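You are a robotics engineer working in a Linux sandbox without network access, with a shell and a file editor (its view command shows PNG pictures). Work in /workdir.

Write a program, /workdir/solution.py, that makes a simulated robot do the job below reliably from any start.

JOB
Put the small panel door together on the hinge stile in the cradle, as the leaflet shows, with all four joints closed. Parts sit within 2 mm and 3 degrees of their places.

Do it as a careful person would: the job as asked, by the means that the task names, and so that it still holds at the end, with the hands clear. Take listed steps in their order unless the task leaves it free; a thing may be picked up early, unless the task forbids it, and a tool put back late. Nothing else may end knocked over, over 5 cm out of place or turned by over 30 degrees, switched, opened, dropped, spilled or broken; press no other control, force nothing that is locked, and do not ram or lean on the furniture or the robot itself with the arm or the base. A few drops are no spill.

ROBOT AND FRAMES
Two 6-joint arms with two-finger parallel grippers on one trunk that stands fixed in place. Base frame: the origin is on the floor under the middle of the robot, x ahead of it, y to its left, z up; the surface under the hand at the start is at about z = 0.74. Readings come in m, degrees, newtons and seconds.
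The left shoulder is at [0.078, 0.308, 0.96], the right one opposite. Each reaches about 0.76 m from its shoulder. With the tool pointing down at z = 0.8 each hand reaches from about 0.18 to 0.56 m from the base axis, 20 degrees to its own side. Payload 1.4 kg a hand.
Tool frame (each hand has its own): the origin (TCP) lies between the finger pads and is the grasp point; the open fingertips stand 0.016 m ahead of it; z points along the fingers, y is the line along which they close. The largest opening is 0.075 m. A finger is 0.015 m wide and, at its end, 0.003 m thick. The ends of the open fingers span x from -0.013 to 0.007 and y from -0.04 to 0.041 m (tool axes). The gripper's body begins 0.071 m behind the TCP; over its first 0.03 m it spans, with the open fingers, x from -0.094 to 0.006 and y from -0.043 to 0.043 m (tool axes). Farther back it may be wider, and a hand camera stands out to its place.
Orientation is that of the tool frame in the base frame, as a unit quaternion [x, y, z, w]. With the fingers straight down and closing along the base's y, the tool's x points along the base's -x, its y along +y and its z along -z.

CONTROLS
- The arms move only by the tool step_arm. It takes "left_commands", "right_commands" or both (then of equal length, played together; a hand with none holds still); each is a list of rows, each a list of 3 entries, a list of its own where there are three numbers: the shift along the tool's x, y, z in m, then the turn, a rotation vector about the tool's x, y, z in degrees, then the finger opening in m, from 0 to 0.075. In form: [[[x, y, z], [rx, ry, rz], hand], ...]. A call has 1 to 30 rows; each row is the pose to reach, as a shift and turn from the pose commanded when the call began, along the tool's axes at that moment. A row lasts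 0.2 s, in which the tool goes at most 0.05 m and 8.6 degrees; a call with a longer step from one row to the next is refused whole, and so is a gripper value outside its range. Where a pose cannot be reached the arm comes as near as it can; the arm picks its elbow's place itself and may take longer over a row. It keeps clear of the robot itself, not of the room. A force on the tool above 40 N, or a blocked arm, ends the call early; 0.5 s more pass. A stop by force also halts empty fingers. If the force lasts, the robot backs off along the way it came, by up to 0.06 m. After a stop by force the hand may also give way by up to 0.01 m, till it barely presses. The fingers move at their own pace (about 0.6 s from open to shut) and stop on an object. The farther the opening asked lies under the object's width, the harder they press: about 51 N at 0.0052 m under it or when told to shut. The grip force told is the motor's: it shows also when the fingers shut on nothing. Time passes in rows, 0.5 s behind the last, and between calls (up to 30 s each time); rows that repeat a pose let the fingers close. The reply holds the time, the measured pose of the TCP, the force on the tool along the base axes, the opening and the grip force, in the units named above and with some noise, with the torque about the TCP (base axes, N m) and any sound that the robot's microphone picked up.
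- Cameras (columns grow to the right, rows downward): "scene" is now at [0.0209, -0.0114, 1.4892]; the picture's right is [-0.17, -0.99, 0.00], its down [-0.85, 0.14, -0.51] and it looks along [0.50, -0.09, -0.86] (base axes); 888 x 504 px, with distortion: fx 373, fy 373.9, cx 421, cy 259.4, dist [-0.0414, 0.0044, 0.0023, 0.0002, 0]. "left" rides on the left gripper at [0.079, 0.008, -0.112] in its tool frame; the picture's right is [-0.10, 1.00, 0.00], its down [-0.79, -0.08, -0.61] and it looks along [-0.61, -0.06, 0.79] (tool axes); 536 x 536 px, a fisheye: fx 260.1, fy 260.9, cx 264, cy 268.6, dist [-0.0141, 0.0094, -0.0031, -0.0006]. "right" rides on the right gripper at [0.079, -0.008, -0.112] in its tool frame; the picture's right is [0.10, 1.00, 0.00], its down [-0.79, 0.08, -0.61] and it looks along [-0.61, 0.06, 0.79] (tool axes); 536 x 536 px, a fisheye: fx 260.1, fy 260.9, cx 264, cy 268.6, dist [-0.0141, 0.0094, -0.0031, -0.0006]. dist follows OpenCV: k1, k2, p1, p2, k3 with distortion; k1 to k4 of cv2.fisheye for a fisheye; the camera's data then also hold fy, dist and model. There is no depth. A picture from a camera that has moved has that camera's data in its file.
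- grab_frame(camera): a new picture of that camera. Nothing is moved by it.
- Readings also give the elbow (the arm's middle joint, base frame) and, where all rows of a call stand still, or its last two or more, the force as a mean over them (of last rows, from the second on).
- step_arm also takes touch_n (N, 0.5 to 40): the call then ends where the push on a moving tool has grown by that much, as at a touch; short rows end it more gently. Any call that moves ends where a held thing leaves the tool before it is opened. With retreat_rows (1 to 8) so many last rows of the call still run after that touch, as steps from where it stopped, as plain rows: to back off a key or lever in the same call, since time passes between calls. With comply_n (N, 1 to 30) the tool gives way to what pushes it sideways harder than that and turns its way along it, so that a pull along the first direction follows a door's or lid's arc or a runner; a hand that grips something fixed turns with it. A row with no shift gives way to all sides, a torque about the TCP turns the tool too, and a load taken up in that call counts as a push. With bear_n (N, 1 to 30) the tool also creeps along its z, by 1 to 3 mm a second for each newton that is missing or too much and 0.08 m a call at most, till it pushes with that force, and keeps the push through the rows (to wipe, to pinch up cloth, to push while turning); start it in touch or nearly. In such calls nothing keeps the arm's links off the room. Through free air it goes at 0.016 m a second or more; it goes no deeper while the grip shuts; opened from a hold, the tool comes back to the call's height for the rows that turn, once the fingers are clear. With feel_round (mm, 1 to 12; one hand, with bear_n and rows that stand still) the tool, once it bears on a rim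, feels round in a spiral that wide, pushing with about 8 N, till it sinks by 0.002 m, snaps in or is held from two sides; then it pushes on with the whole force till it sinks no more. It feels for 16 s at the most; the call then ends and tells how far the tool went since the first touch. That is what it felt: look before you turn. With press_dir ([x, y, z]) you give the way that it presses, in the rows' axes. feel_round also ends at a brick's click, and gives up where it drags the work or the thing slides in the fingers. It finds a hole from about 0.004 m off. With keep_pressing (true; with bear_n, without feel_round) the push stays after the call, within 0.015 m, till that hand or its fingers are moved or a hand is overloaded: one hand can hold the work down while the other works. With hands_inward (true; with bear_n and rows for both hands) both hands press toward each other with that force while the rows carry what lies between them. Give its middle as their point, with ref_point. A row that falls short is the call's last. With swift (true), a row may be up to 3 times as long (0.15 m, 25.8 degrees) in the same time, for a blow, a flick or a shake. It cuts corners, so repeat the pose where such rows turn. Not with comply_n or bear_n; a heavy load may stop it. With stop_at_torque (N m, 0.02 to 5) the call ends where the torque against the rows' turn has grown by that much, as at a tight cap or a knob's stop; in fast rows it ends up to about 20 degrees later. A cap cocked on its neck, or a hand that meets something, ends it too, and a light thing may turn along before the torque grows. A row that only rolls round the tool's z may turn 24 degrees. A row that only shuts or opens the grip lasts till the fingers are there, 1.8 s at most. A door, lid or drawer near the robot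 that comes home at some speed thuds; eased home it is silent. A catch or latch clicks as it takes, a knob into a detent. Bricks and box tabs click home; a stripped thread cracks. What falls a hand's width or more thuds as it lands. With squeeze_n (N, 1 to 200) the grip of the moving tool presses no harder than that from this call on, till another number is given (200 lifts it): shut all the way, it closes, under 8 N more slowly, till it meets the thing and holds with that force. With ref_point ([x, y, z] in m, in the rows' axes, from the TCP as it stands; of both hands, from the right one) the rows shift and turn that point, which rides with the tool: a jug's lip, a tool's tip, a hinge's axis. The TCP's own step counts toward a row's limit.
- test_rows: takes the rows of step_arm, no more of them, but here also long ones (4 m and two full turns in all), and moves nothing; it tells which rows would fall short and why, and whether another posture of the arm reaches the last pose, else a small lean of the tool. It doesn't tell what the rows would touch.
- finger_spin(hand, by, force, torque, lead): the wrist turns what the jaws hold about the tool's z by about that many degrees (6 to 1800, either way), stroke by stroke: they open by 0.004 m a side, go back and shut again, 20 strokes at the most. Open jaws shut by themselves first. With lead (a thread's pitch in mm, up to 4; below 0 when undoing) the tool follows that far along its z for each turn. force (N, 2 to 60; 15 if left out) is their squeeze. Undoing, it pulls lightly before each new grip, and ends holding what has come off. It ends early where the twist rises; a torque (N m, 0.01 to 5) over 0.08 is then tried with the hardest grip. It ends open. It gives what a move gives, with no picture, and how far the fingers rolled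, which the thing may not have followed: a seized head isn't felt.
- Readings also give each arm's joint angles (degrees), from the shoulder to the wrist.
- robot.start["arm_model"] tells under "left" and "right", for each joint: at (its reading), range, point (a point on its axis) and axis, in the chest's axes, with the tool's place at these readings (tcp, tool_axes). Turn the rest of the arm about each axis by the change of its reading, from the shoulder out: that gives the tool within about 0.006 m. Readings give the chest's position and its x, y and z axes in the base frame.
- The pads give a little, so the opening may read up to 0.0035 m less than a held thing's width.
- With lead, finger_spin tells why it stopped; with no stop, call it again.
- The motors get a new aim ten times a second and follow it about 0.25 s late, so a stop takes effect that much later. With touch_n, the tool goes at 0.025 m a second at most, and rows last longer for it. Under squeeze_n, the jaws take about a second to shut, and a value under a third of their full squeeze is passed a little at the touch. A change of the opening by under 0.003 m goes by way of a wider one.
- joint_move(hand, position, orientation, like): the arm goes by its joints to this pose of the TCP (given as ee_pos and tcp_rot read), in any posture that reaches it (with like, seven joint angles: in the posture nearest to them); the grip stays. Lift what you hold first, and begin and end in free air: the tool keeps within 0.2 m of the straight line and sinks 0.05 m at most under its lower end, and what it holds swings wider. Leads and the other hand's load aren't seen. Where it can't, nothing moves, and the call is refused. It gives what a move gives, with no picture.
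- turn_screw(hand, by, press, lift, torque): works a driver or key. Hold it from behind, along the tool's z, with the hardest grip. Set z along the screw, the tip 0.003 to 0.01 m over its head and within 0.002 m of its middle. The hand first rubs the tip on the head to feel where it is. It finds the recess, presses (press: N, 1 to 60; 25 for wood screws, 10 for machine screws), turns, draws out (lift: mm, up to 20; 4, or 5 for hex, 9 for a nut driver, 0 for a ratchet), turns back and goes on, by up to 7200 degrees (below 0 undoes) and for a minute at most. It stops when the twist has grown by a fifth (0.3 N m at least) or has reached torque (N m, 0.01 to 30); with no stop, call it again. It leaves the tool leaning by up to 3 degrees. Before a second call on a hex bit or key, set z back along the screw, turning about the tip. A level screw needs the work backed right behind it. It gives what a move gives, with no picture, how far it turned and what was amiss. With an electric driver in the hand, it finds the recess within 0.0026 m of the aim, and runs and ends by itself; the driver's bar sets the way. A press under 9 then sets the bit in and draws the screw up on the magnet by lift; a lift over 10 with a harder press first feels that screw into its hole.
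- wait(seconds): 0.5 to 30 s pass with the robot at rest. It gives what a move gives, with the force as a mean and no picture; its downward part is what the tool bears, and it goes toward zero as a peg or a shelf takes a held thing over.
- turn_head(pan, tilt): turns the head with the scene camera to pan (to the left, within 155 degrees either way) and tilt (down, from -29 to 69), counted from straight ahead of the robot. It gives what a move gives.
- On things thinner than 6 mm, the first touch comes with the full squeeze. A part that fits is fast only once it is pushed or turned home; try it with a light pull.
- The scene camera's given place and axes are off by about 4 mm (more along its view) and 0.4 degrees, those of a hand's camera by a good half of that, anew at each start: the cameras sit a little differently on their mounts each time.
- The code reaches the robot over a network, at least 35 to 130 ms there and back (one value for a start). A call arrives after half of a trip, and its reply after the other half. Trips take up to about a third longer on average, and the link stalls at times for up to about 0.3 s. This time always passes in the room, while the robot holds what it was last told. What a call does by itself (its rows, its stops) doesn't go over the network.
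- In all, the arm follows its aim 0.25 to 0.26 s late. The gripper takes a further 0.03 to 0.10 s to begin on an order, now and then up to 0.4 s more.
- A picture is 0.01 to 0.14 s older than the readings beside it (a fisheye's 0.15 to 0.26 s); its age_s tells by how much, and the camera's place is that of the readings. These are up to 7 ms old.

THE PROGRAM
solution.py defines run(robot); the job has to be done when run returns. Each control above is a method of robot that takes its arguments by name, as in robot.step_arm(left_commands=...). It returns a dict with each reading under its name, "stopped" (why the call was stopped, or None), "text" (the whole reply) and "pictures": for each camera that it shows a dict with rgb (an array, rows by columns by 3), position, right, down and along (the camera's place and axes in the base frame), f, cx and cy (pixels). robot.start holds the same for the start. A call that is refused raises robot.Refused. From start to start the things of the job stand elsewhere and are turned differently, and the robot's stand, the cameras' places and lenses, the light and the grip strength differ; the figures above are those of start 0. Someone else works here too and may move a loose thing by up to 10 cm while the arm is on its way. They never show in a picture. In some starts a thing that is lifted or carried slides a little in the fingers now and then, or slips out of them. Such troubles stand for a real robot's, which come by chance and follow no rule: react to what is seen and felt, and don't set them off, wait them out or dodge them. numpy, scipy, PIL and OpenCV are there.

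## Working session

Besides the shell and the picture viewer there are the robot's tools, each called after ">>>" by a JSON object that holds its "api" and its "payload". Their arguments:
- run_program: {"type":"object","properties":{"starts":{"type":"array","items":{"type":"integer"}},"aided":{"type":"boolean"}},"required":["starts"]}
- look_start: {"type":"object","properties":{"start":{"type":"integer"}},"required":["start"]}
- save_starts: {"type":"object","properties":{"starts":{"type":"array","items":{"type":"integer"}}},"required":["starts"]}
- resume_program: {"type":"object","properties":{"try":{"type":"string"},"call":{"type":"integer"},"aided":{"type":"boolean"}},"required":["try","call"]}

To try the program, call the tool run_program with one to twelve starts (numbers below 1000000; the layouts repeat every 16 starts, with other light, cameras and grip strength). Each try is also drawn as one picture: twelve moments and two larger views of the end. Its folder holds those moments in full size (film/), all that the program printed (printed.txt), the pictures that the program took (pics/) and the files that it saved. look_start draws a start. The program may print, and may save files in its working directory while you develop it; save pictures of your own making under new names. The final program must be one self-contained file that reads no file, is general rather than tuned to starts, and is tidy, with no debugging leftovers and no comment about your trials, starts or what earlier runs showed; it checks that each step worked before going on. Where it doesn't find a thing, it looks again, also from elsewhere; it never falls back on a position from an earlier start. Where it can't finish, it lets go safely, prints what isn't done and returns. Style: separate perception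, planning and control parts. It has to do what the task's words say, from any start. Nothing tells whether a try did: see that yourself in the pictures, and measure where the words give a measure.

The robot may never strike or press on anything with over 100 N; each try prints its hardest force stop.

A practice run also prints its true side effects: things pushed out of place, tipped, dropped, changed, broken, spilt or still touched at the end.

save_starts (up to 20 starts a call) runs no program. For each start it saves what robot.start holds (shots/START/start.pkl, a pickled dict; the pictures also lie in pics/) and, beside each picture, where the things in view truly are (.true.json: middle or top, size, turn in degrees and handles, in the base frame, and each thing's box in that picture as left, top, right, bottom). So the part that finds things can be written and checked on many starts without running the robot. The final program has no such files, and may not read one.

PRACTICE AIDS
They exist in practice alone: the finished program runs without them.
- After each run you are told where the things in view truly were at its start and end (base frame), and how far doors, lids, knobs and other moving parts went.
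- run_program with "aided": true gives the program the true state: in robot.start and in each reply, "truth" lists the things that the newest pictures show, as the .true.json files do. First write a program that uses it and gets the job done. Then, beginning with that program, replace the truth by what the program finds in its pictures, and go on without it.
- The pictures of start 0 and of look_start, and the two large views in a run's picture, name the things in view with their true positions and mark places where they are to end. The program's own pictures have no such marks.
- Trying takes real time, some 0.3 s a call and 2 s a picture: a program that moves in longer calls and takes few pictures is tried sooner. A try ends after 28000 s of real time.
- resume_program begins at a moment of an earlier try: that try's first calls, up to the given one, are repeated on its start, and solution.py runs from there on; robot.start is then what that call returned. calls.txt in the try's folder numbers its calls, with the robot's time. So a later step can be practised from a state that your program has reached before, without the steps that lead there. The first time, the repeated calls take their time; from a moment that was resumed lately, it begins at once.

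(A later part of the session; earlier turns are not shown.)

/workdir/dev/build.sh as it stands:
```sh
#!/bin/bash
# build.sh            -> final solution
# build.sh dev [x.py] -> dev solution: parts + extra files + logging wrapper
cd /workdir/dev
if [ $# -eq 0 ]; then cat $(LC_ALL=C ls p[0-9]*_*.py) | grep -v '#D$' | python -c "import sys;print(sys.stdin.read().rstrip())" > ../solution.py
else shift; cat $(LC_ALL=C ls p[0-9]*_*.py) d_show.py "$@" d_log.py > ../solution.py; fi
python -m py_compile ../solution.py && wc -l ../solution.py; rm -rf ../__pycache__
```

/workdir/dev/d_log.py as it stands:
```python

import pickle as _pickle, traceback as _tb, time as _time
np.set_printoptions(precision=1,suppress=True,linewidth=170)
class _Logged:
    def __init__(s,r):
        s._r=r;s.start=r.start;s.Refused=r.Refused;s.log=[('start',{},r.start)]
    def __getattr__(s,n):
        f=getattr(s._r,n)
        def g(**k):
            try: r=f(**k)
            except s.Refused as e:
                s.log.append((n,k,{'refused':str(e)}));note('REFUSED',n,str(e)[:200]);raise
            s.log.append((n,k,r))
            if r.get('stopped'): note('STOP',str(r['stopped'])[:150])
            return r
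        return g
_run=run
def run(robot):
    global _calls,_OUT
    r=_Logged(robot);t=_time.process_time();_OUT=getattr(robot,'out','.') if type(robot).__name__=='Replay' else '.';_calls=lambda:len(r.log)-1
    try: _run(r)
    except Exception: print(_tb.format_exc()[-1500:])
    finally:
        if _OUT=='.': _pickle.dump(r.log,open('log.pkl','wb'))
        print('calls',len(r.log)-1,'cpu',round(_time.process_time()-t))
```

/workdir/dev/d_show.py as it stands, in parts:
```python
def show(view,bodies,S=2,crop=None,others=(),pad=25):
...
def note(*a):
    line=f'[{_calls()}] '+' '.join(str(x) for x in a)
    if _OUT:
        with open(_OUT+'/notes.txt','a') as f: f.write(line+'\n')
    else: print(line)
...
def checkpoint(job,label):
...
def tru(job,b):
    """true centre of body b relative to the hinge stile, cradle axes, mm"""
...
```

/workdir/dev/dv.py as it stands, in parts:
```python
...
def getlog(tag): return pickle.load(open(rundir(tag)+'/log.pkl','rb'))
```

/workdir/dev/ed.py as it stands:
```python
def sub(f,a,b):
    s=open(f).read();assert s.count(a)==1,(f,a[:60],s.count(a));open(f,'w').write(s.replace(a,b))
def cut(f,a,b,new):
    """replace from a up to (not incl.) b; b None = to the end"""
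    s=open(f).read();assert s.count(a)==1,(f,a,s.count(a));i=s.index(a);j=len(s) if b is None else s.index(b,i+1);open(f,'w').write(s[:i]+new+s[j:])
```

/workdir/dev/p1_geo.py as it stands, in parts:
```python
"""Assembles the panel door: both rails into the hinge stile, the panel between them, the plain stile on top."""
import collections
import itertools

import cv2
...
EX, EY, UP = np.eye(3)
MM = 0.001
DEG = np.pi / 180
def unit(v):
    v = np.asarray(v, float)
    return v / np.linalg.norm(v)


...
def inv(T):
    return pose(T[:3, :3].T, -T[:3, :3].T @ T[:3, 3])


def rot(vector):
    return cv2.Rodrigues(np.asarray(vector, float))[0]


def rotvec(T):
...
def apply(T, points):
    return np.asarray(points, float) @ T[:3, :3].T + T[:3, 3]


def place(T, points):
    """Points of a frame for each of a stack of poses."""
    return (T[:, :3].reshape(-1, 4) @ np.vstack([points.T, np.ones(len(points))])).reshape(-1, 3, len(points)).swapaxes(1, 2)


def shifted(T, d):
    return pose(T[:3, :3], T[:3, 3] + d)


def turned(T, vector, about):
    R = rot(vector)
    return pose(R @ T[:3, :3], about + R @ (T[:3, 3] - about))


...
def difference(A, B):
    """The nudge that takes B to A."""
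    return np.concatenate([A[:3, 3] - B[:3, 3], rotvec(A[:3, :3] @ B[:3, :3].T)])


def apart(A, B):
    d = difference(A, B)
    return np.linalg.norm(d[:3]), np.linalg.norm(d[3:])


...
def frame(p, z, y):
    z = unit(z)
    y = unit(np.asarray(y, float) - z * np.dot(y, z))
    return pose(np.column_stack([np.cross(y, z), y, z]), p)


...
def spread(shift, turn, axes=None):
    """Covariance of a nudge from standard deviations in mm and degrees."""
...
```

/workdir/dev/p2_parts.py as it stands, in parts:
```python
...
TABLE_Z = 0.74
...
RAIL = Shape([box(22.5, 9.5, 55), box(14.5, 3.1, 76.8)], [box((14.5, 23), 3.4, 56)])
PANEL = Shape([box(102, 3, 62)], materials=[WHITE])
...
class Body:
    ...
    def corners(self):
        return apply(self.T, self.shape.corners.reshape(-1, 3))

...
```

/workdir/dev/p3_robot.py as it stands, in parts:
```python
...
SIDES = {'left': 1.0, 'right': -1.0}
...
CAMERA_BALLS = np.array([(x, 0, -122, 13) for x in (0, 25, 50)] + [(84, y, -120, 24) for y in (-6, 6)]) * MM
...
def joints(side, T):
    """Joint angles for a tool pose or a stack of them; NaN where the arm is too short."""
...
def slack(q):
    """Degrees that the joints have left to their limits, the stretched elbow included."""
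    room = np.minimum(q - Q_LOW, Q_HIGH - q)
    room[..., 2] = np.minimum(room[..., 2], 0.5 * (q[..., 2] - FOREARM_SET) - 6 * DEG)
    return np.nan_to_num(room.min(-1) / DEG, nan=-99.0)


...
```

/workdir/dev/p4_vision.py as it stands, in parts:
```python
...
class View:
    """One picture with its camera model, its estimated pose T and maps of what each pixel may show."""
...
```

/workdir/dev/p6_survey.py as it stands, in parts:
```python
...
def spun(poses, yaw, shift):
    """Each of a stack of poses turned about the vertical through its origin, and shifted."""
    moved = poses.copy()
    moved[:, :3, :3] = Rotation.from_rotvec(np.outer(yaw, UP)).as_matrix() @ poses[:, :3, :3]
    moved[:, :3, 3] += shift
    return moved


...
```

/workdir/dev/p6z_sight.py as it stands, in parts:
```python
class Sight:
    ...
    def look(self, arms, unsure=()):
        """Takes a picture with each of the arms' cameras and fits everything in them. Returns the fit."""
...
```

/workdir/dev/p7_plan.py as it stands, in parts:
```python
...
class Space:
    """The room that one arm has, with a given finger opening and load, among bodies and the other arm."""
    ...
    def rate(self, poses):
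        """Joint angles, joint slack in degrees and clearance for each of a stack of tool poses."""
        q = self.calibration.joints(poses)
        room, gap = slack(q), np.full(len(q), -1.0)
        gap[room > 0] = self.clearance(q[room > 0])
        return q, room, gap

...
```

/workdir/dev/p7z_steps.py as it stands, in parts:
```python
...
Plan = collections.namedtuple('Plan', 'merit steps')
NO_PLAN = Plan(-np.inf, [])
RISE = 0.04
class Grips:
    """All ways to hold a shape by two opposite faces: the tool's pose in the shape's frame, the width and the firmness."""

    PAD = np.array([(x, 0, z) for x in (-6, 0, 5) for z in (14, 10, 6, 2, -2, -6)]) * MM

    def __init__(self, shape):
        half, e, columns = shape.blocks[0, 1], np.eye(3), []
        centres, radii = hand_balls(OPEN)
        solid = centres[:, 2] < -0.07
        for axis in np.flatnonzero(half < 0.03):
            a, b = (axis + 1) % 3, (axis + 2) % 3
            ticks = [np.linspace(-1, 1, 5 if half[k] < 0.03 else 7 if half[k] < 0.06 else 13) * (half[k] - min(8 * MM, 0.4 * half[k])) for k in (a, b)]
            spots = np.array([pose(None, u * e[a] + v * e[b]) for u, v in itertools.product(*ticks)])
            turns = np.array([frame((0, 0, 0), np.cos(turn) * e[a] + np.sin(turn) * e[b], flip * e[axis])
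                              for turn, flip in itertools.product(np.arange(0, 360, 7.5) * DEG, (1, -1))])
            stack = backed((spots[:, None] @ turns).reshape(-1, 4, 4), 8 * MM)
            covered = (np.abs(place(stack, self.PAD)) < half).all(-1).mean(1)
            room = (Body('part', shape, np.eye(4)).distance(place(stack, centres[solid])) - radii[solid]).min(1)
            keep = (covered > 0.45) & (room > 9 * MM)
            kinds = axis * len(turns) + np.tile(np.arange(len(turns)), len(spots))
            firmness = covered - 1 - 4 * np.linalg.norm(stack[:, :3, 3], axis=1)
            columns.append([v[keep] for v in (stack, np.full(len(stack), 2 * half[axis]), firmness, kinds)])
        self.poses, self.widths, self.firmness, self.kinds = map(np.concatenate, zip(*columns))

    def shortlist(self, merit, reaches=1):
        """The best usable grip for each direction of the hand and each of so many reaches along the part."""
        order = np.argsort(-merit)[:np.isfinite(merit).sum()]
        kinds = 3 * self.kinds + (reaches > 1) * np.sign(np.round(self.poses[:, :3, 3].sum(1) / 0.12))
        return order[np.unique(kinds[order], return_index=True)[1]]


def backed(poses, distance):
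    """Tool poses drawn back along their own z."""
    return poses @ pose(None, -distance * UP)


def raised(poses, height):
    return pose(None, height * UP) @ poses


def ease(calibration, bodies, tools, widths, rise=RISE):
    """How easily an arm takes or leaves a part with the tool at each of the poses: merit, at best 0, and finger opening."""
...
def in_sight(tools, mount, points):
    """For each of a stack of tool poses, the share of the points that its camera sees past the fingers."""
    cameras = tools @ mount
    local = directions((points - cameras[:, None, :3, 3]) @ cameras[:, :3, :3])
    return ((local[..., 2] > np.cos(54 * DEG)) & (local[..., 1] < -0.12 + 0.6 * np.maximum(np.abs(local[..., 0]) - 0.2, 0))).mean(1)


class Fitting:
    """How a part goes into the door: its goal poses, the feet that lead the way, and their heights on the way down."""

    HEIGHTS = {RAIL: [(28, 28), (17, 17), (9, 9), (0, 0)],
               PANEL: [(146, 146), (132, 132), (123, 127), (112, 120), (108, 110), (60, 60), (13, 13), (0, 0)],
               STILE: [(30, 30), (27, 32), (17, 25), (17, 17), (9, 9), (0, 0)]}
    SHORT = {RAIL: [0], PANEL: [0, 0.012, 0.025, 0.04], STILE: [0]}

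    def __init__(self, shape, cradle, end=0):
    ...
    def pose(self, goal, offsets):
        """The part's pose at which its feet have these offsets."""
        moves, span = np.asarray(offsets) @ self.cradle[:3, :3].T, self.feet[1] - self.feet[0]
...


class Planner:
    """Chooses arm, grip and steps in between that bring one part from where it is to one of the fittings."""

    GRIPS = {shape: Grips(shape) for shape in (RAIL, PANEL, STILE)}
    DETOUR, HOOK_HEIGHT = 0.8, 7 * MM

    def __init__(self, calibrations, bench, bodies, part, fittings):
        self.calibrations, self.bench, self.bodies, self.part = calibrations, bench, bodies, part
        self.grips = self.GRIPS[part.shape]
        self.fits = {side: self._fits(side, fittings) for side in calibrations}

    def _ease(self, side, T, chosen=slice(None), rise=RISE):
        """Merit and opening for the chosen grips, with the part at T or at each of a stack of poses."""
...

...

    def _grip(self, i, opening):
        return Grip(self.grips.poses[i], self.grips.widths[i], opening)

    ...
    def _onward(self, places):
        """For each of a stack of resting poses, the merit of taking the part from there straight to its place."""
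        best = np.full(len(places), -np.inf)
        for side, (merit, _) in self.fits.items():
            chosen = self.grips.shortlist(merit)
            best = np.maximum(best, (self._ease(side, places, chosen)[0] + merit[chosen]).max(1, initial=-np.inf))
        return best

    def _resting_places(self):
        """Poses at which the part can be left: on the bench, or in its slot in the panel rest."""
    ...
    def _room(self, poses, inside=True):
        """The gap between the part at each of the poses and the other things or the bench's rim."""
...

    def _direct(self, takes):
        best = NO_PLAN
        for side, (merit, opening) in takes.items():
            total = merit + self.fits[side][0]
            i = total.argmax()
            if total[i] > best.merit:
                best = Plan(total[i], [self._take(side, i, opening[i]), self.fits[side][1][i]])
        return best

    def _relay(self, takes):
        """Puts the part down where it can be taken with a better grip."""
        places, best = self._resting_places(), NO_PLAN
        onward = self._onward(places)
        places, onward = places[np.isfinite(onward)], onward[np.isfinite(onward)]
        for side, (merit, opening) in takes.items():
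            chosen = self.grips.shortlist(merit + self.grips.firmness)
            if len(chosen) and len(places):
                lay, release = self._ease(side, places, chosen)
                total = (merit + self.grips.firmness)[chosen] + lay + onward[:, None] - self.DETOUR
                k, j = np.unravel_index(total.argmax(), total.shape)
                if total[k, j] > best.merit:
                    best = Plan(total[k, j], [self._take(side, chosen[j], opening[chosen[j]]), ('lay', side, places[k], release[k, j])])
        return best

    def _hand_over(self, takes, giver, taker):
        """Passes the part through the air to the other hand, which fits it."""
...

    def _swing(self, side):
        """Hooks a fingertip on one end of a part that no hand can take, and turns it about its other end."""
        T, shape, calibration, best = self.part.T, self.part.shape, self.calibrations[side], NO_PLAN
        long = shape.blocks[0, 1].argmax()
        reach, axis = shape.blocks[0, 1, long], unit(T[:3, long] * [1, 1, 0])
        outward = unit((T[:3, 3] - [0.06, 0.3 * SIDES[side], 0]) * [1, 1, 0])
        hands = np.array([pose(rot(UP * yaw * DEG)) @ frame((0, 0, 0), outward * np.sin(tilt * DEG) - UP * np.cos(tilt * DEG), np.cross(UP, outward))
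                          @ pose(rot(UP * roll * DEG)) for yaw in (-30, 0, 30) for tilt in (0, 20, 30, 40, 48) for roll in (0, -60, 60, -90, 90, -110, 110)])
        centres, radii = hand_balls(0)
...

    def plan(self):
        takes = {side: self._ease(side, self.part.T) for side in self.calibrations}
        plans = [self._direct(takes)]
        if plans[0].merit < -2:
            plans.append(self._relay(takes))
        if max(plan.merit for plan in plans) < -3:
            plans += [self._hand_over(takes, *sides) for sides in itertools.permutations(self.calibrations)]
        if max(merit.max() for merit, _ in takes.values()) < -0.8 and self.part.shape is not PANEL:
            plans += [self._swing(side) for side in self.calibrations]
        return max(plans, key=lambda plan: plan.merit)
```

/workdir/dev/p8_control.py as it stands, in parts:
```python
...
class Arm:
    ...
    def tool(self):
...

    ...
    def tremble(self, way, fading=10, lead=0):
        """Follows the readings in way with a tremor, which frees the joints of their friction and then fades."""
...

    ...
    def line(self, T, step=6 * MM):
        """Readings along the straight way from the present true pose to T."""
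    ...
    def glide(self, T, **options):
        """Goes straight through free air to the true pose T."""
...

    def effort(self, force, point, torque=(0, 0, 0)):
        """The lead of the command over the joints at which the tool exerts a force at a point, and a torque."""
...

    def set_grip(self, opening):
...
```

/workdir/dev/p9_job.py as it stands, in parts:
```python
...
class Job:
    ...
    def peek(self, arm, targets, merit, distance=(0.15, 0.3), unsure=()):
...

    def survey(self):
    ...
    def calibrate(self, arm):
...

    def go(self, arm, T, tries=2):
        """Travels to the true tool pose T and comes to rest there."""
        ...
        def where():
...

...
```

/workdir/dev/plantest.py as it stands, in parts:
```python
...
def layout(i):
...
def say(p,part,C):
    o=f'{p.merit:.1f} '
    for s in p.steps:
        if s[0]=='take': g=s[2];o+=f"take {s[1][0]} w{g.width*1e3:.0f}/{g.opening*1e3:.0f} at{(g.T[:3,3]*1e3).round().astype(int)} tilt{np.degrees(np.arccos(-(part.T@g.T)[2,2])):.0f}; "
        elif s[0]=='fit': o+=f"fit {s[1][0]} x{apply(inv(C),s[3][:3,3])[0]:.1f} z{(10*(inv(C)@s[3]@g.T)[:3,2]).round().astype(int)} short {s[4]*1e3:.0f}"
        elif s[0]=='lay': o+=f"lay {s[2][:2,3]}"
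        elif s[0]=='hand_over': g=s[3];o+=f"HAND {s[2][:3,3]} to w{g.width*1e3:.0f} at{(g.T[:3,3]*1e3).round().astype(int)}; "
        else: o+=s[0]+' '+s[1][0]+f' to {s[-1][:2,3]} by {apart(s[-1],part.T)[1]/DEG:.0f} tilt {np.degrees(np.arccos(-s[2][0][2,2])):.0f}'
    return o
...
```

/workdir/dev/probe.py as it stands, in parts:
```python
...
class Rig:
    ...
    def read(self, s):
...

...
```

```bash
cd /workdir/dev; cat > e8.py <<'E'
def run(robot):
    job=Job(robot);job.survey();arm=job.arms['left'];job.calibrate(arm);S=job.sight
    b=max([b for b in S.bodies if b.shape is RAIL],key=lambda b:b.T[0,3])
    job.peek(arm,b.corners,lambda e:0*e[:,0],(0.13,0.22),[b])
    checkpoint(job,'cal')
    ax=unit(b.T[:3,2]*[1,1,0]);ax*=np.sign(ax[1]);out=np.cross(ax,UP)
    z=out*np.sin(42*DEG)-UP*np.cos(42*DEG);tip=np.array([*b.T[:2,3],TABLE_Z+.019])
    T=backed(frame(tip,z,ax),0.016);T=raised(T,0.0047)
    arm.set_grip(0.06);job.go(arm,raised(T,0.03));S.look([arm],[b]);note('rail',b.T[:3,3]*1e3,tru(job,b))
    tip=np.array([*b.T[:2,3],TABLE_Z+.019]);T=raised(backed(frame(tip,z,ax),0.016),0.0047)
    arm.glide(raised(T,0.003));S.look([arm]);T0=b.T.copy()
    lead=arm.effort(-5*UP,tip);arm.tremble(arm.line(T),4,lead);note('pressed',difference(arm.tool,T)*1e3,arm.force)
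    T2=shifted(turned(T,-25*DEG*UP,tip),[-0.06,0.0,0]);b.T=T2@inv(T)@b.T
    arm.tremble(arm.line(T2,4*MM),3,arm.effort(-5*UP,tip));note('dragged',difference(arm.tool,T2)*1e3,arm.force)
    b.T=arm.tool@inv(T)@T0;b.T=spun(T0[None],np.array([rotvec(arm.tool@inv(T))[2]]),(b.T[:3,3]-T0[:3,3])*[1,1,0])[0];P=b.T.copy()
    arm.glide(raised(arm.tool,0.04),tries=1);b.cov=spread([15,15,.5],[.5,.5,12]);S.look([arm],[b]);note('moved',difference(b.T,T0)/([MM]*3+[DEG]*3),'pred',difference(P,T0)/([MM]*3+[DEG]*3),tru(job,b))
E
./build.sh dev e8.py
```

```text
1838 ../solution.py
```

>>> {"api": "run_program", "payload": {"starts": [39], "aided": true}}

```text
start 39: the program ran to its end; ended at 71 s after 29 calls; force stops 0; side effects: none; picture: runs/013_start39/film.png
truly, at the start (base frame, m): door rail middle [0.382, 0.115, 0.749], turned 53.0 degrees; door rail middle [0.661, 0.22, 0.749], turned 169.0 degrees; plywood panel middle [0.453, -0.293, 0.81], turned -24.0 degrees; plain stile middle [0.421, -0.367, 0.78], turned -24.0 degrees; hinge stile middle [0.5, -0.06, 0.774], turned -90.0 degrees; panel rest middle [0.437, -0.33, 0.755], turned -24.0 degrees; rail rest middle [0.49, 0.23, 0.755], turned -90.0 degrees
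truly, at the end (base frame, m): door rail middle [0.382, 0.115, 0.749], turned 53.0 degrees; door rail middle [0.61, 0.217, 0.749], turned 149.0 degrees; plywood panel middle [0.453, -0.293, 0.81], turned -24.0 degrees; plain stile middle [0.421, -0.367, 0.78], turned -24.0 degrees; rail rest middle [0.49, 0.23, 0.755], turned -90.0 degrees; hinge stile middle [0.5, -0.06, 0.774], turned -90.0 degrees; leaflet middle [0.719, -0.119, 0.873], turned -79.0 degrees; panel rest middle [0.437, -0.33, 0.755], turned -24.0 degrees
calls 29 cpu 16
```

```bash
cd /workdir/runs/013*; tail -12 notes.txt | cut -c1-200; ls
```

```text
[18] CHECKPOINT cal
[21]   settle [ 0.8 -0.1 -1.8  2.6  0.4 -0.5] 1.0mm 0.12 bias [-0.8 -0.9 -1.1 -1.8 -0.8 -1.2]
[22] look ['l'] ['[ 0.5  0.5 -0.7  0.  -0.1  0.1]'] rt:0.80/84 r2:0.74/134
[22] rail [661.7 225.6 748.9] est-true [-1.3  1.8 -0.1] tilt 90
[23]   settle [1.2 1.6 0.7 2.5 1.4 2.6] 3.4mm 0.54 bias [-0.4 -1.  -2.  -0.5 -0.6 -1.5]
[24]   settle [ 0.1 -0.7 -2.  -0.7 -0.5  1.1] 2.6mm 0.35 bias [ 0.3 -0.2 -1.6  0.7  0.1 -0.2]
[25] look ['l'] ['[ 0.2  0.4  0.1  0.1 -0.1  0.1]'] rt:0.81/119 r2:0.73/116
[26] pressed [-3.9  1.1 -1.2  7.8 14.9  4.4] [-0.1 -0.4  5.4]
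[27] dragged [  3.5  -0.5  -1.7  -6.2 -10.1   1.8] [0.4 0.7 3. ]
[28]   settle [-0.1 -1.8  3.8 -0.6  0.1 -0.4] 1.5mm 0.12 bias [ 0.3 -0.5 -2.6  0.4 -0.2  0.4]
[29] look ['l'] ['[ 1.   0.1  0.5 -0.2  0.   0. ]'] ce:0.52/108 pt:0.75/9 pl:0.18/22 rt:0.72/145 r1:0.77/1 r2:0.71/98
[29] moved [-50.7  -3.    0.1  -0.5  -0.2 -20.2] pred [-56.2  -0.6   0.   -0.    0.  -24.9] est-true [-1.3  2.   0.2] tilt 90
calls.txt
film
film.png
fit009_1.jpg
fit012_2.jpg
fit015_3.jpg
fit018_4.jpg
fit022_5.jpg
fit025_6.jpg
fit029_7.jpg
log.pkl
notes.txt
pics
printed.txt
solution.py
state_cal.pkl
```

```bash
cd /workdir/dev; python - <<'E'
from ed import *
f='p7z_steps.py'
cut(f,'    def _swing(','    def plan(self)','''    def _drag(self):
        """Slides the part over the bench under two fingertips, to where it can be taken."""
        T, shape, random, count = self.part.T, self.part.shape, np.random.default_rng(5), 3000
        axis, top = unit(T[:3, shape.blocks[0, 1].argmax()] * [1, 1, 0]), np.array([*T[:2, 3], self.part.corners[:, 2].max()])
        moves = random.uniform(-1, 1, (count, 3)) * [0.14, 0.14, 70 * DEG] * random.uniform(0.3, 1, (count, 1))
        shares = np.linspace(0, 1, 6)
        trails = np.stack([spun(np.tile(T, (count, 1, 1)), s * moves[:, 2], s * moves * [1, 1, 0]) for s in shares], 1)
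        room = self._room(trails.reshape(-1, 4, 4)).reshape(count, -1)
        free = (room[:, 1:] > np.minimum(room[:, :1] + 2 * MM, 8 * MM)).all(1)
        moves, trails = moves[free][:600], trails[free][:600]
        tips = np.array([frame(top + along * axis, -UP, flip * rot(UP * skew * DEG) @ axis) @ pose(rot(EY * tilt * DEG))
                         for along, skew, flip, tilt in itertools.product((0, -0.018, 0.018), (0, -25, 25), (1, -1), (0, -20, -35, -45))])
        hands = inv(T) @ backed(tips @ pose(None, -0.007 * EX), 0.016)
        best, taking = NO_PLAN, {}
        for side, calibration in self.calibrations.items():
            tools = trails[:, None] @ hands[:, None]
            room = slack(calibration.joints(np.concatenate([tools, raised(tools[:, :, ::5], 0.025)], 2))).min(-1)
            comfort = np.where(room > 1, np.sqrt(np.clip(room / 12, 0, 1)) - 1 - 12 * np.linalg.norm(tips[:, :3, 3] - top, axis=1), -np.inf)
            choice = np.argsort(-comfort, axis=1)[:, :4]
            tools, comfort = tools[np.arange(len(moves))[:, None], choice], np.take_along_axis(comfort, choice, 1)
            gap = Space(calibration, self.bodies, self.DRAG_WIDTH).rate(tools.reshape(-1, 4, 4))[2].reshape(tools.shape[:3]).min(-1)
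            comfort = np.where(gap > 6 * MM, comfort, -np.inf)
            usable = np.flatnonzero(np.isfinite(comfort.max(1)))[:200]
            if len(usable):
                total = (np.min([self._worth(trails[usable, k]) for k in (-1, -2)], 0) + comfort[usable].max(1)
                         - np.abs(moves[usable]) @ [2, 2, 0.2] - self.DETOUR)
                k = usable[total.argmax()]
                if total.max() > best.merit:
                    best = Plan(total.max(), [('drag', side, tools[k, comfort[k].argmax()], self.DRAG_WIDTH)])
        return best

    def _worth(self, places):
        """How good each of a stack of poses, all in the part's present stance, is for going on from."""
        tools = self.part.T @ self.grips.poses
        low = place(tools, np.array([CAMERA_BALLS[-1, :3], 0.016 * UP]))[..., 2] - TABLE_Z
        chosen = self.grips.shortlist(np.where((low > [0.035, 0.004]).all(1) & (np.abs(tools[:, 2, 1]) < 0.3), self.grips.firmness, -np.inf), 3)
        taking = np.max([self._ease(side, places, chosen)[0].max(1, initial=-np.inf) for side in self.calibrations], 0)
        return np.max([self._onward(places), taking - 2, -5 - 10 * places[:, 0, 3]], 0)

''')
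sub(f,'''            plans += [self._swing(side) for side in self.calibrations]''','''            plans.append(self._drag())''')
sub(f,'DETOUR, HOOK_HEIGHT = 0.8, 7 * MM','DETOUR, DRAG_WIDTH = 0.8, 0.055')
sub(f,'best, taking = NO_PLAN, {}','best = NO_PLAN')
sub('plantest.py',"""f' to {s[-1][:2,3]} by {apart(s[-1],part.T)[1]/DEG:.0f} tilt {np.degrees(np.arccos(-s[2][0][2,2])):.0f}'""","""f' by {difference(s[2][-1]@inv(s[2][0])@part.T,part.T)[[0,1,5]]/[MM,MM,DEG]} tilt {np.degrees(np.arccos(-s[2][0][2,2])):.0f}'""")
E
python plantest.py r 0 4 7 9 10 15| cut -c1-260; python - <<'E'
import os;os.chdir('/workdir/dev')
from plantest import *
bench,B,C=layout(10);print(B['rail 2'].T)
v=View(getlog('start26')[-1][2]['pictures']['scene'])
cv2.imwrite('/tmp/a.png',show(v,list(B.values()),6,(310,190,440,270)))
E
```

```text
0 rail 1 [0.37 0.4 ] -0.5 take l w45/73 at[ 0 13 -3] tilt23; fit l x-0.1 z[ 0  9 -4] short 0 || -0.5 take l w45/73 at[ 0 11 16] tilt0; fit l x0.1 z[ 0 10  0] short 0 1
0 rail 2 [0.66 0.08] -3.4 drag l by [-52.64  -2.72  49.28] tilt 45 || -3.4 drag l by [-52.64  -2.72  49.28] tilt 45 9
4 rail 1 [ 0.67 -0.06] -inf  || -inf  7
4 rail 2 [0.55 0.14] -2.6 take l w45/56 at[ 0 -9 -5] tilt37; HAND [ 0.37 -0.07  0.95] to w19 at[ 1  0 48]; fit r x-0.1 z[-10   0  -1] short 0 || -3.1 drag l by [-105.43   -4.67   25.72] tilt 45 14
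7 rail 1 [0.39 0.12] -2.5 take l w45/73 at[ 0 11 -6] tilt45; lay [0.36 0.43] || -0.5 take l w45/73 at[ 0 11 16] tilt0; fit l x0.1 z[ 0 10  0] short 0 1
7 rail 2 [0.67 0.23] -3.4 drag l by [-22.28  27.48  65.07] tilt 45 || -2.9 drag l by [-57.35 113.46  42.56] tilt 35 9
9 rail 1 [0.45 0.15] -0.7 take l w45/73 at[  0  13 -34] tilt23; fit l x-0.1 z[ 0  9 -4] short 0 || -0.5 take l w45/73 at[ 0 11 16] tilt0; fit l x0.1 z[ 0 10  0] short 0 1
9 rail 2 [0.74 0.36] -inf  || -inf  8
10 rail 1 [ 0.38 -0.05] -0.5 take r w45/73 at[  0 -11  16] tilt0; fit r x-0.1 z[ 0 10  0] short 0 || -0.5 take r w45/73 at[  0 -13  -3] tilt22; fit r x0.1 z[ 0  9 -4] short 0 1
10 rail 2 [0.6  0.14] -2.9 drag l by [-6.71  7.33 24.29] tilt 35 || -1.0 drag l by [-4.96 -0.42 16.77] tilt 35 11
15 rail 1 [0.38 0.2 ] -2.5 take l w45/73 at[ 0 11 -6] tilt45; lay [0.37 0.19] || -0.6 take l w45/63 at[ 0 11  1] tilt8; fit l x0.1 z[ 0 10 -1] short 0 1
15 rail 2 [0.63 0.49] -2.7 drag l by [-52.64  -2.72  49.28] tilt 35 || -2.4 drag l by [-88.23  82.6   -1.55] tilt 35 9
[[ 0.   -1.   -0.07  0.6 ]
 [ 0.    0.07 -1.    0.14]
 [ 1.    0.    0.    0.76]
 [ 0.    0.    0.    1.  ]]
```

View /tmp/a.png

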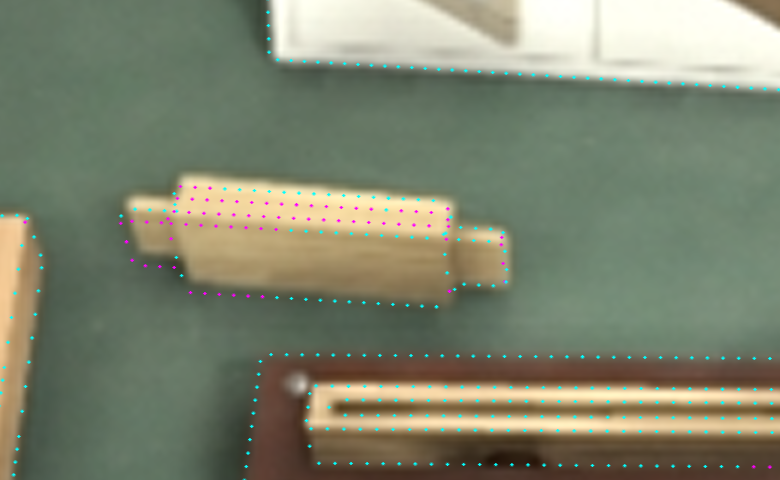

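```bash
cd /workdir/dev; python - <<'E'
from ed import *
f='p7z_steps.py'
cut(f,'    def _drag(','    def _worth(','''    def _fingertips(self, side, width):
        """Tool poses, in the part's frame, that put the tips of the open or shut fingers on its top, and how far off its middle."""
        T, half = self.part.T, self.part.shape.blocks[0, 1]
        axis, outward = unit(T[:3, half.argmax()] * [1, 1, 0]), unit((T[:3, 3] - [0.06, 0.3 * SIDES[side], 0]) * [1, 1, 0])
        across = np.cross(axis, UP) * np.sign(np.cross(axis, UP) @ outward)
        breadth, top = np.abs(across @ T[:3, :3]) @ half, np.array([*T[:2, 3], self.part.corners[:, 2].max()])
        spots = [along * axis - near * breadth * across for along in (0, -0.018, 0.018) for near in (0, 0.35)]
        skews = (0,) if breadth < 0.02 else (0, -20, 20)
        turns = ([(np.cross(UP, across), skew, roll) for skew in skews for roll in (0, 180)] if width else
                 [(np.cross(UP, outward), 0, roll) for roll in (0, -45, 45, -75, 75, -105, 105)])
        tools = np.array([frame(top + spot, -UP, rot(UP * skew * DEG) @ y) @ pose(rot(EY * tilt * DEG) @ rot(UP * roll * DEG))
                          for spot, (y, skew, roll), tilt in itertools.product(spots, turns, (0, -20, -33, -43, -52))])
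        off_middle = np.linalg.norm(tools[:, :3, 3] - top, axis=1)
        tools = backed(tools, 0.016)
        tools[:, 2, 3] += top[2] - place(tools, np.array(list(itertools.product((-8, 7), (-3, 3), (16,)))) * MM)[..., 2].min(1)
        return inv(T) @ tools, off_middle

    def _drag(self, side, width):
        """Slides the part over the bench to where it can be taken; under two fingertips apart it can be turned too."""
        T, calibration, random, count = self.part.T, self.calibrations[side], np.random.default_rng(5), 1500
        hands, off_middle = self._fingertips(side, width)
        space = Space(calibration, self.bodies, width)
        _, room, gap = space.rate(np.concatenate([T @ hands, raised(T @ hands, 0.02)]))
        usable = ((room > 1) & (gap > 5 * MM)).reshape(2, -1).all(0)
        if not usable.any():
            return NO_PLAN
        hands, off_middle = hands[usable], off_middle[usable]
        moves = random.uniform(-1, 1, (count, 3)) * [0.14, 0.14, 70 * DEG * (width > 0)] * random.uniform(0.2, 1, (count, 1))
        trails = np.stack([spun(np.tile(T, (count, 1, 1)), s * moves[:, 2], s * moves * [1, 1, 0]) for s in np.linspace(0, 1, 6)], 1)
        room = self._room(trails.reshape(-1, 4, 4)).reshape(count, -1)
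        free = np.flatnonzero((room[:, 1:] > np.minimum(room[:, :1] + 2 * MM, 8 * MM)).all(1))[:300]
        moves, trails = moves[free], trails[free]
        tools = trails[:, None] @ hands[:, None]
        room = slack(calibration.joints(np.concatenate([tools, raised(tools[:, :, -1:], 0.02)], 2))).min(-1)
        comfort = np.where(room > 1, np.sqrt(np.clip(room / 12, 0, 1)) - 1 - 12 * off_middle, -np.inf)
        choice = np.argsort(-comfort - random.uniform(0, 0.3, comfort.shape), axis=1)[:, :8]
        tools, comfort = tools[np.arange(len(moves))[:, None], choice], np.take_along_axis(comfort, choice, 1)
        comfort[space.rate(tools.reshape(-1, 4, 4))[2].reshape(tools.shape[:3]).min(-1, initial=1) < 5 * MM] = -np.inf
        usable = np.flatnonzero(np.isfinite(comfort.max(1, initial=-np.inf)))[:120]
        if not len(usable):
            return NO_PLAN
        toppling = 15 * (self.part.corners[:, 2].max() > TABLE_Z + 0.03)
        total = (np.min([self._worth(trails[usable, k]) for k in (-1, -2)], 0) + comfort[usable].max(1)
                 - np.abs(moves[usable]) @ [2 + toppling, 2 + toppling, 0.2] - self.DETOUR * (1 if width else 1.5))
        k = usable[total.argmax()]
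        return Plan(total.max(), [('drag', side, tools[k, comfort[k].argmax()], width)])

''')
sub(f,'''            plans.append(self._drag())''','''            plans += [self._drag(side, width) for side in self.calibrations for width in (0.055, 0)]''')
sub(f,'DETOUR, DRAG_WIDTH = 0.8, 0.055','DETOUR = 0.8')
sub('plantest.py',""" tilt {np.degrees(np.arccos(-s[2][0][2,2])):.0f}'""",""" tilt {np.degrees(np.arccos(-s[2][0][2,2])):.0f} w{s[3]}'""")
E
cat > t.py <<'E'
from plantest import *
for i in (0,4,7,9,10,15):
    bench,B,C=layout(i);F=[Fitting(RAIL,C,e) for e in (-1,1)]
    b=max([B['rail 1'],B['rail 2']],key=lambda b:b.T[0,3]);t=time.time()
    for k in range(4):
        p=Planner(cal,bench,[x for x in B.values() if x is not b],b,F).plan();print(i,b.T[:2,3],say(p,b,C),round(time.time()-t))
        if not p.steps or p.steps[0][0]!='drag': break
        w=p.steps[0][2];b.T=w[-1]@inv(w[0])@b.T
E
python t.py
```

```text
0 [0.66 0.08] -3.4 drag l by [-50.53   5.99  46.98] tilt 43 w0.055 5
0 [0.61 0.09] -2.6 take l w45/73 at[  0 -12  -5] tilt38; lay [ 0.38 -0.13] 6
4 [ 0.67 -0.06] -12.6 drag r by [-41.14   1.43   0.  ] tilt 33 w0 4
4 [ 0.63 -0.06] -4.5 drag r by [ 16.24 -70.95 -45.91] tilt 33 w0.055 9
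4 [ 0.64 -0.13] -2.0 take r w45/73 at[ 0  9 -6] tilt45; HAND [ 0.45 -0.05  0.95] to w19 at[ 1  0 48]; fit l x0.1 z[10  0 -1] short 0 10
7 [0.67 0.23] -3.5 drag l by [ -1.09  42.32 -57.7 ] tilt 43 w0.055 4
7 [0.67 0.27] -2.6 take l w45/73 at[  0 -12   5] tilt37; lay [0.37 0.43] 5
9 [0.74 0.36] -3.8 drag l by [-72.27  33.15  35.77] tilt 52 w0.055 4
9 [0.67 0.39] -2.5 take l w45/73 at[  0 -11  -6] tilt45; lay [0.51 0.54] 5
10 [0.6  0.14] -1.2 drag l by [-15.57  -0.8   14.57] tilt 43 w0.055 8
10 [0.59 0.14] -0.0 take l w19/47 at[ 7  0 -4] tilt30; fit l x0.1 z[ 9  0 -5] short 0 9
15 [0.63 0.49] -2.5 drag l by [-50.53   5.99  46.98] tilt 43 w0.055 5
15 [0.57 0.49] -0.6 take l w45/73 at[  0  13 -34] tilt23; fit l x-0.1 z[ 0  9 -4] short 0 6
```

```bash
cd /workdir/dev; python - <<'E'
from ed import *
f='p7z_steps.py'
cut(f,'class Fitting:','class Planner:','''class Seat:
    """Where a part is to be set down: its pose, the two feet that lead the way, and their heights in mm on the way down."""

    def __init__(self, home, axes, feet, heights, flips=(), short=(0,), snug=True):
        self.home, self.axes, self.feet, self.heights = home, axes[:3, :3], apply(axes, feet), np.array(heights) * MM
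        self.goals = [home] + [home @ pose(rot(axis * np.pi)) for axis in flips]
        self.short, self.snug, self.top = short, snug, self.heights.max()

    @classmethod
    def in_door(cls, shape, cradle, end=0):
        if shape is RAIL:
            return cls(cradle @ pose(rot(UP * np.pi * (end > 0)), [end * 0.1175, 0, 0.055]), cradle, [(end * 0.1175, 0, -0.022)] * 2,
                       [(28, 28), (17, 17), (9, 9), (0, 0)], [EX])
        if shape is PANEL:
            return cls(cradle @ pose(None, 0.055 * UP), cradle, [(-0.1, 0, -0.007), (0.1, 0, -0.007)],
                       [(145, 145), (131, 131), (122, 126), (112, 120), (108, 110), (60, 60), (13, 13), (0, 0)], [EX, EY, UP], (0, 0.012, 0.025, 0.04))
        return cls(cradle @ pose(None, 0.1325 * UP), cradle, [(-0.1175, 0, 0.11), (0.1175, 0, 0.11)],
                   [(29, 29), (26, 31), (17, 25), (17, 17), (9, 9), (0, 0)], [UP])

    @classmethod
    def at_rest(cls, shape, T):
        """On the bench, or in a slot of the panel rest if the part is above the bench there."""
        floor = (shape.corners @ T[2, :3]).min()
        if T[2, 3] + floor < TABLE_Z + 2 * MM:
            return cls(T, pose(None, T[:3, 3]), [floor * UP] * 2, [(20, 20), (0, 0)], snug=False)
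        depth = 22 if shape is PANEL else 12
        return cls(T, T, [(-0.06, 0, floor), (0.06, 0, floor)], [(depth + 7, depth + 7), (depth - 5, depth + 2), (depth - 6, depth - 6), (0, 0)])

    def nearest(self, T):
        return min(self.goals, key=lambda goal: apart(goal, T)[1])

    def offsets(self, T):
        """Where each foot of a part at T is from its place, along the seat's axes."""
        return (apply(T @ inv(self.nearest(T)), self.feet) - self.feet) @ self.axes

    def pose(self, goal, offsets):
        """The part's pose at which its feet have these offsets."""
        moves, span = np.asarray(offsets) @ self.axes.T, self.feet[1] - self.feet[0]
        turn = np.cross(span, moves[1] - moves[0]) / max(span @ span, 1e-6)
        return shifted(turned(goal, turn, self.feet.mean(0)), moves.mean(0))

    def holds(self, T, height=2.5 * MM):
        """Whether a part at T is in this seat and no higher than that."""
        offsets = self.offsets(T)
        return apart(self.nearest(T), T)[1] < 8 * DEG and np.abs(offsets[:, :2]).max() < 6 * MM and offsets[:, 2].max() < height


''')
cut(f,'    def __init__(self, calibrations','    def _grip(','''    def __init__(self, calibrations, bench, bodies, part, seats, holder=None):
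        """holder is the side and the grip, if the part is in a hand already."""
        self.calibrations, self.bench, self.bodies, self.part, self.holder = calibrations, bench, bodies, part, holder
        self.grips = self.GRIPS[part.shape] if holder is None else self.GRIPS[part.shape].including(holder[1])
        self.fits = {side: self._fits(side, seats) for side in calibrations}

    def _ease(self, side, T, chosen=slice(None), rise=RISE):
        """Merit and opening for the chosen grips, with the part at T or at each of a stack of poses."""
        return ease(self.calibrations[side], self.bodies, T[..., None, :, :] @ self.grips.poses[chosen], self.grips.widths[chosen], rise)

    def _takes(self, side):
        if self.holder is None:
            return self._ease(side, self.part.T, rise=0.03)
        merit = np.full(len(self.grips.poses), -np.inf)
        merit[-1] = 0 if side == self.holder[0] else -np.inf
        return merit, np.zeros(len(merit))

    def _fits(self, side, seats):
        """For each grip, the merit of fitting the part with it and the step that does so."""
        calibration, merits, steps = self.calibrations[side], [], []
        for seat in seats:
            for goal, short in itertools.product(seat.goals, seat.short):
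                merit, opening = self._ease(side, raised(goal, short), rise=seat.top + 4 * MM - short)
                seen = in_sight(goal @ self.grips.poses, calibration.mount, np.linspace(*seat.feet, 3) + 0.01 * UP)
                merits.append(merit + 0.7 * (seen - 1) + self.grips.firmness - 25 * short)
                steps.append((seat, goal, short, opening))
        return np.max(merits, 0), [('fit', side, *steps[k][:3], steps[k][3][i]) for i, k in enumerate(np.argmax(merits, 0))]

''')
sub(f,"('lay', side, places[k], release[k, j])])","""
                                              ('fit', side, Seat.at_rest(self.part.shape, places[k]), places[k], 0, release[k, j])])""")
sub(f,"opening[chosen[j]]), \n","opening[chosen[j]]),\n")
sub(f,'''            chosen = self.grips.shortlist(merit)
''','''            chosen = self.grips.shortlist(np.where(self.grips.shallow, merit, -np.inf), 3)
''')
sub(f,'''            columns.append([v[keep] for v in (stack, np.full(len(stack), 2 * half[axis]), firmness, kinds)])
        self.poses, self.widths, self.firmness, self.kinds = map(np.concatenate, zip(*columns))
''','''            shallow = (np.abs(place(stack, self.TIP)) < half - 2.5 * MM).all((1, 2))
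            columns.append([v[keep] for v in (stack, np.full(len(stack), 2 * half[axis]), firmness, kinds, shallow)])
        self.poses, self.widths, self.firmness, self.kinds, self.shallow = map(np.concatenate, zip(*columns))

    def including(self, grip):
        """A copy with one more grip at its end."""
        more = copy.copy(self)
        for name, value in dict(poses=grip.T, widths=grip.width, firmness=0, kinds=-1, shallow=False).items():
            setattr(more, name, np.concatenate([getattr(self, name), [value]]))
        return more
''')
sub(f,'''(14, 10, 6, 2, -2, -6)]) * MM
''','''(14, 10, 6, 2, -2, -6)]) * MM
    TIP = np.array([(-8, 0, 16), (7, 0, 16)]) * MM
''')
cut(f,'    def plan(self)',None,'''    def put_down(self):
        """Any way to leave the part that is in a hand."""
        return self._relay({side: self._takes(side) for side in self.calibrations}, -20).steps[1:]

    def plan(self):
        takes = {side: self._takes(side) for side in self.calibrations}
        plans = [self._direct(takes)]
        if plans[0].merit < -2:
            plans.append(self._relay(takes, -5))
        if max(plan.merit for plan in plans) < -3:
            plans += [self._hand_over(takes, *sides) for sides in itertools.permutations(self.calibrations)]
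        if self.holder is None and max(merit.max() for merit, _ in takes.values()) < -0.8 and self.part.corners[:, 2].max() < TABLE_Z + 0.05:
            plans += [self._drag(side, width) for side in self.calibrations for width in (0.055, 0)]
        best = max(plans, key=lambda plan: plan.merit)
        return Plan(best.merit, best.steps[self.holder is not None:])


''')
sub(f,'''    def _relay(self, takes):
        """Puts the part down where it can be taken with a better grip."""
        places, best = self._resting_places(), NO_PLAN
        onward = self._onward(places)
        places, onward = places[np.isfinite(onward)], onward[np.isfinite(onward)]
''','''    def _relay(self, takes, dead_end):
        """Puts the part down where it can be taken with a better grip; dead_end is the merit of a place where it can't."""
        places, best = self._resting_places(), NO_PLAN
        onward = np.maximum(self._onward(places), dead_end - 10 * np.linalg.norm(places[:, :2, 3] - [0.4, 0.2], axis=1))
''')
sub(f,"[:250])","[:300])")
sub('p1_geo.py','import collections\n','import collections\nimport copy\n')
import re
s=open('plantest.py').read().replace('Fitting(','Seat.in_door(').replace("""elif s[0]=='lay': o+=f"lay {s[2][:2,3]}\"""","").replace("elif s[0]=='fit': o","elif s[0]=='fit' and len(s[2].goals)==1: o+=f'lay {s[3][:2,3]}'\n        elif s[0]=='fit': o");open('plantest.py','w').write(s)
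E
python plantest.py r 2 3 4 5 8 12 14| cut -c1-250; python plantest.py p 0 8 12
```

```text
2 rail 1 [0.39 0.14] -1.8 take l w45/73 at[ 0 11 -6] tilt45; lay [0.36 0.43] || -0.5 take l w45/73 at[ 0 11  1] tilt8; fit l x0.1 z[ 0 10 -1] short 0 3
2 rail 2 [ 0.39 -0.03] -0.5 take r w45/73 at[  0 -11  16] tilt0; fit r x-0.1 z[ 0 10  0] short 0 || -0.5 take r w45/73 at[  0 -13  -3] tilt22; fit r x0.1 z[ 0  9 -4] short 0 5
3 rail 1 [0.45 0.28] -1.2 take l w45/73 at[  0  13 -50] tilt23; fit l x-0.1 z[ 0  9 -4] short 0 || -0.8 take l w45/63 at[  0  13 -14] tilt15; fit l x0.1 z[ 0 10 -3] short 0 1
3 rail 2 [0.62 0.15] -2.4 take r w45/73 at[ 0  7 50] tilt68; lay [ 0.45 -0.08] || -0.2 take l w19/47 at[15  0 19] tilt67; fit l x0.1 z[ 9  0 -4] short 0 3
4 rail 1 [ 0.67 -0.06] -12.6 drag r by [-41.14   1.43   0.  ] tilt 33 w0 || -12.6 drag r by [-41.14   1.43   0.  ] tilt 33 w0 13
4 rail 2 [0.55 0.14] -2.6 drag l by [-111.77   -0.91   14.85] tilt 20 w0.055 || -2.8 take l w45/56 at[  0 -11  -6] tilt45; lay [0.42 0.37] 23
5 rail 1 [0.34 0.19] -0.5 take l w45/73 at[  0 -13   3] tilt22; fit l x-0.1 z[ 0  9 -4] short 0 || -0.5 take l w45/73 at[  0 -13  -3] tilt23; fit l x0.1 z[ 0  9 -4] short 0 2
5 rail 2 [0.48 0.3 ] -2.8 take l w45/56 at[ 0 10 43] tilt30; lay [0.36 0.43] || -1.3 take l w45/56 at[ 0  8 31] tilt0; fit l x0.1 z[ 0 10  0] short 0 3
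8 rail 1 [0.57 0.17] -2.4 take l w45/73 at[ 0 14 48] tilt7; lay [ 0.44 -0.01] || -0.7 take l w45/73 at[ 0 13 50] tilt22; fit l x0.1 z[ 0  9 -4] short 0 1
8 rail 2 [0.58 0.15] -2.1 take l w45/73 at[  0 -13  28] tilt22; HAND [0.46 0.01 0.97] to w19 at[ 15   0 -48]; fit r x-0.1 z[-10   0  -1] short 0 || -2.8 take l w45/63 at[  0 -11  41] tilt45; lay [ 0.44 -0.01] 3
12 rail 1 [0.45 0.02] -0.5 take l w45/73 at[  0 -11   1] tilt7; fit l x-0.1 z[ 0 10 -1] short 0 || -0.9 take l w45/73 at[  0 -11 -16] tilt0; fit l x0.1 z[ 0 10  0] short 0 2
12 rail 2 [ 0.66 -0.09] -1.5 take r w45/73 at[0 0 7] tilt43; HAND [ 0.36 -0.04  1.  ] to w19 at[-15   0 -48]; fit l x-0.1 z[10  0 -1] short 0 || -2.4 take r w45/63 at[ 0 -3 39] tilt66; HAND [0.31 0.07 1.11] to w45 at[  0  -5 -31]; fit l x0.1 z[ 0 10 
14 rail 1 [0.39 0.2 ] -1.8 take r w45/73 at[ 0 11  6] tilt45; lay [ 0.44 -0.4 ] || -0.5 take l w45/73 at[ 0 13  3] tilt22; fit l x0.1 z[ 0  9 -4] short 0 2
14 rail 2 [0.4  0.29] -0.3 take l w19/47 at[-19   0  -9] tilt53; fit l x-0.1 z[ 6  0 -8] short 0 || -1.5 take l w19/47 at[-15   0  47] tilt0; HAND [0.34 0.02 1.01] to w45 at[ 0 -3 -5]; fit r x0.1 z[ 0  8 -6] short 0 4
0 panel -1.9 take r w6/34 at[-23   0  49] tilt60; fit r x0.0 z[-9  0 -5] short 40 2
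0 stile -0.3 take r w19/47 at[-29   0  18] tilt60; fit r x0.0 z[-9  0 -5] short 0 2
8 panel -2.8 take r w6/34 at[ 4  0 16] tilt30; lay [ 0.47 -0.23] 1
8 stile -1.3 take r w19/47 at[ 0  0 15] tilt1; lay [ 0.51 -0.34] 2
12 panel -2.4 take r w6/34 at[-4  0 16] tilt30; HAND [0.37 0.04 1.06] to w6 at[ 55   0 -46]; fit l x0.0 z[10  0 -1] short 40 2
12 stile -1.6 take r w19/47 at[-68   0  15] tilt15; HAND [0.42 0.01 1.06] to w19 at[96  0 16]; fit l x0.0 z[10  0 -1] short 0 3
```

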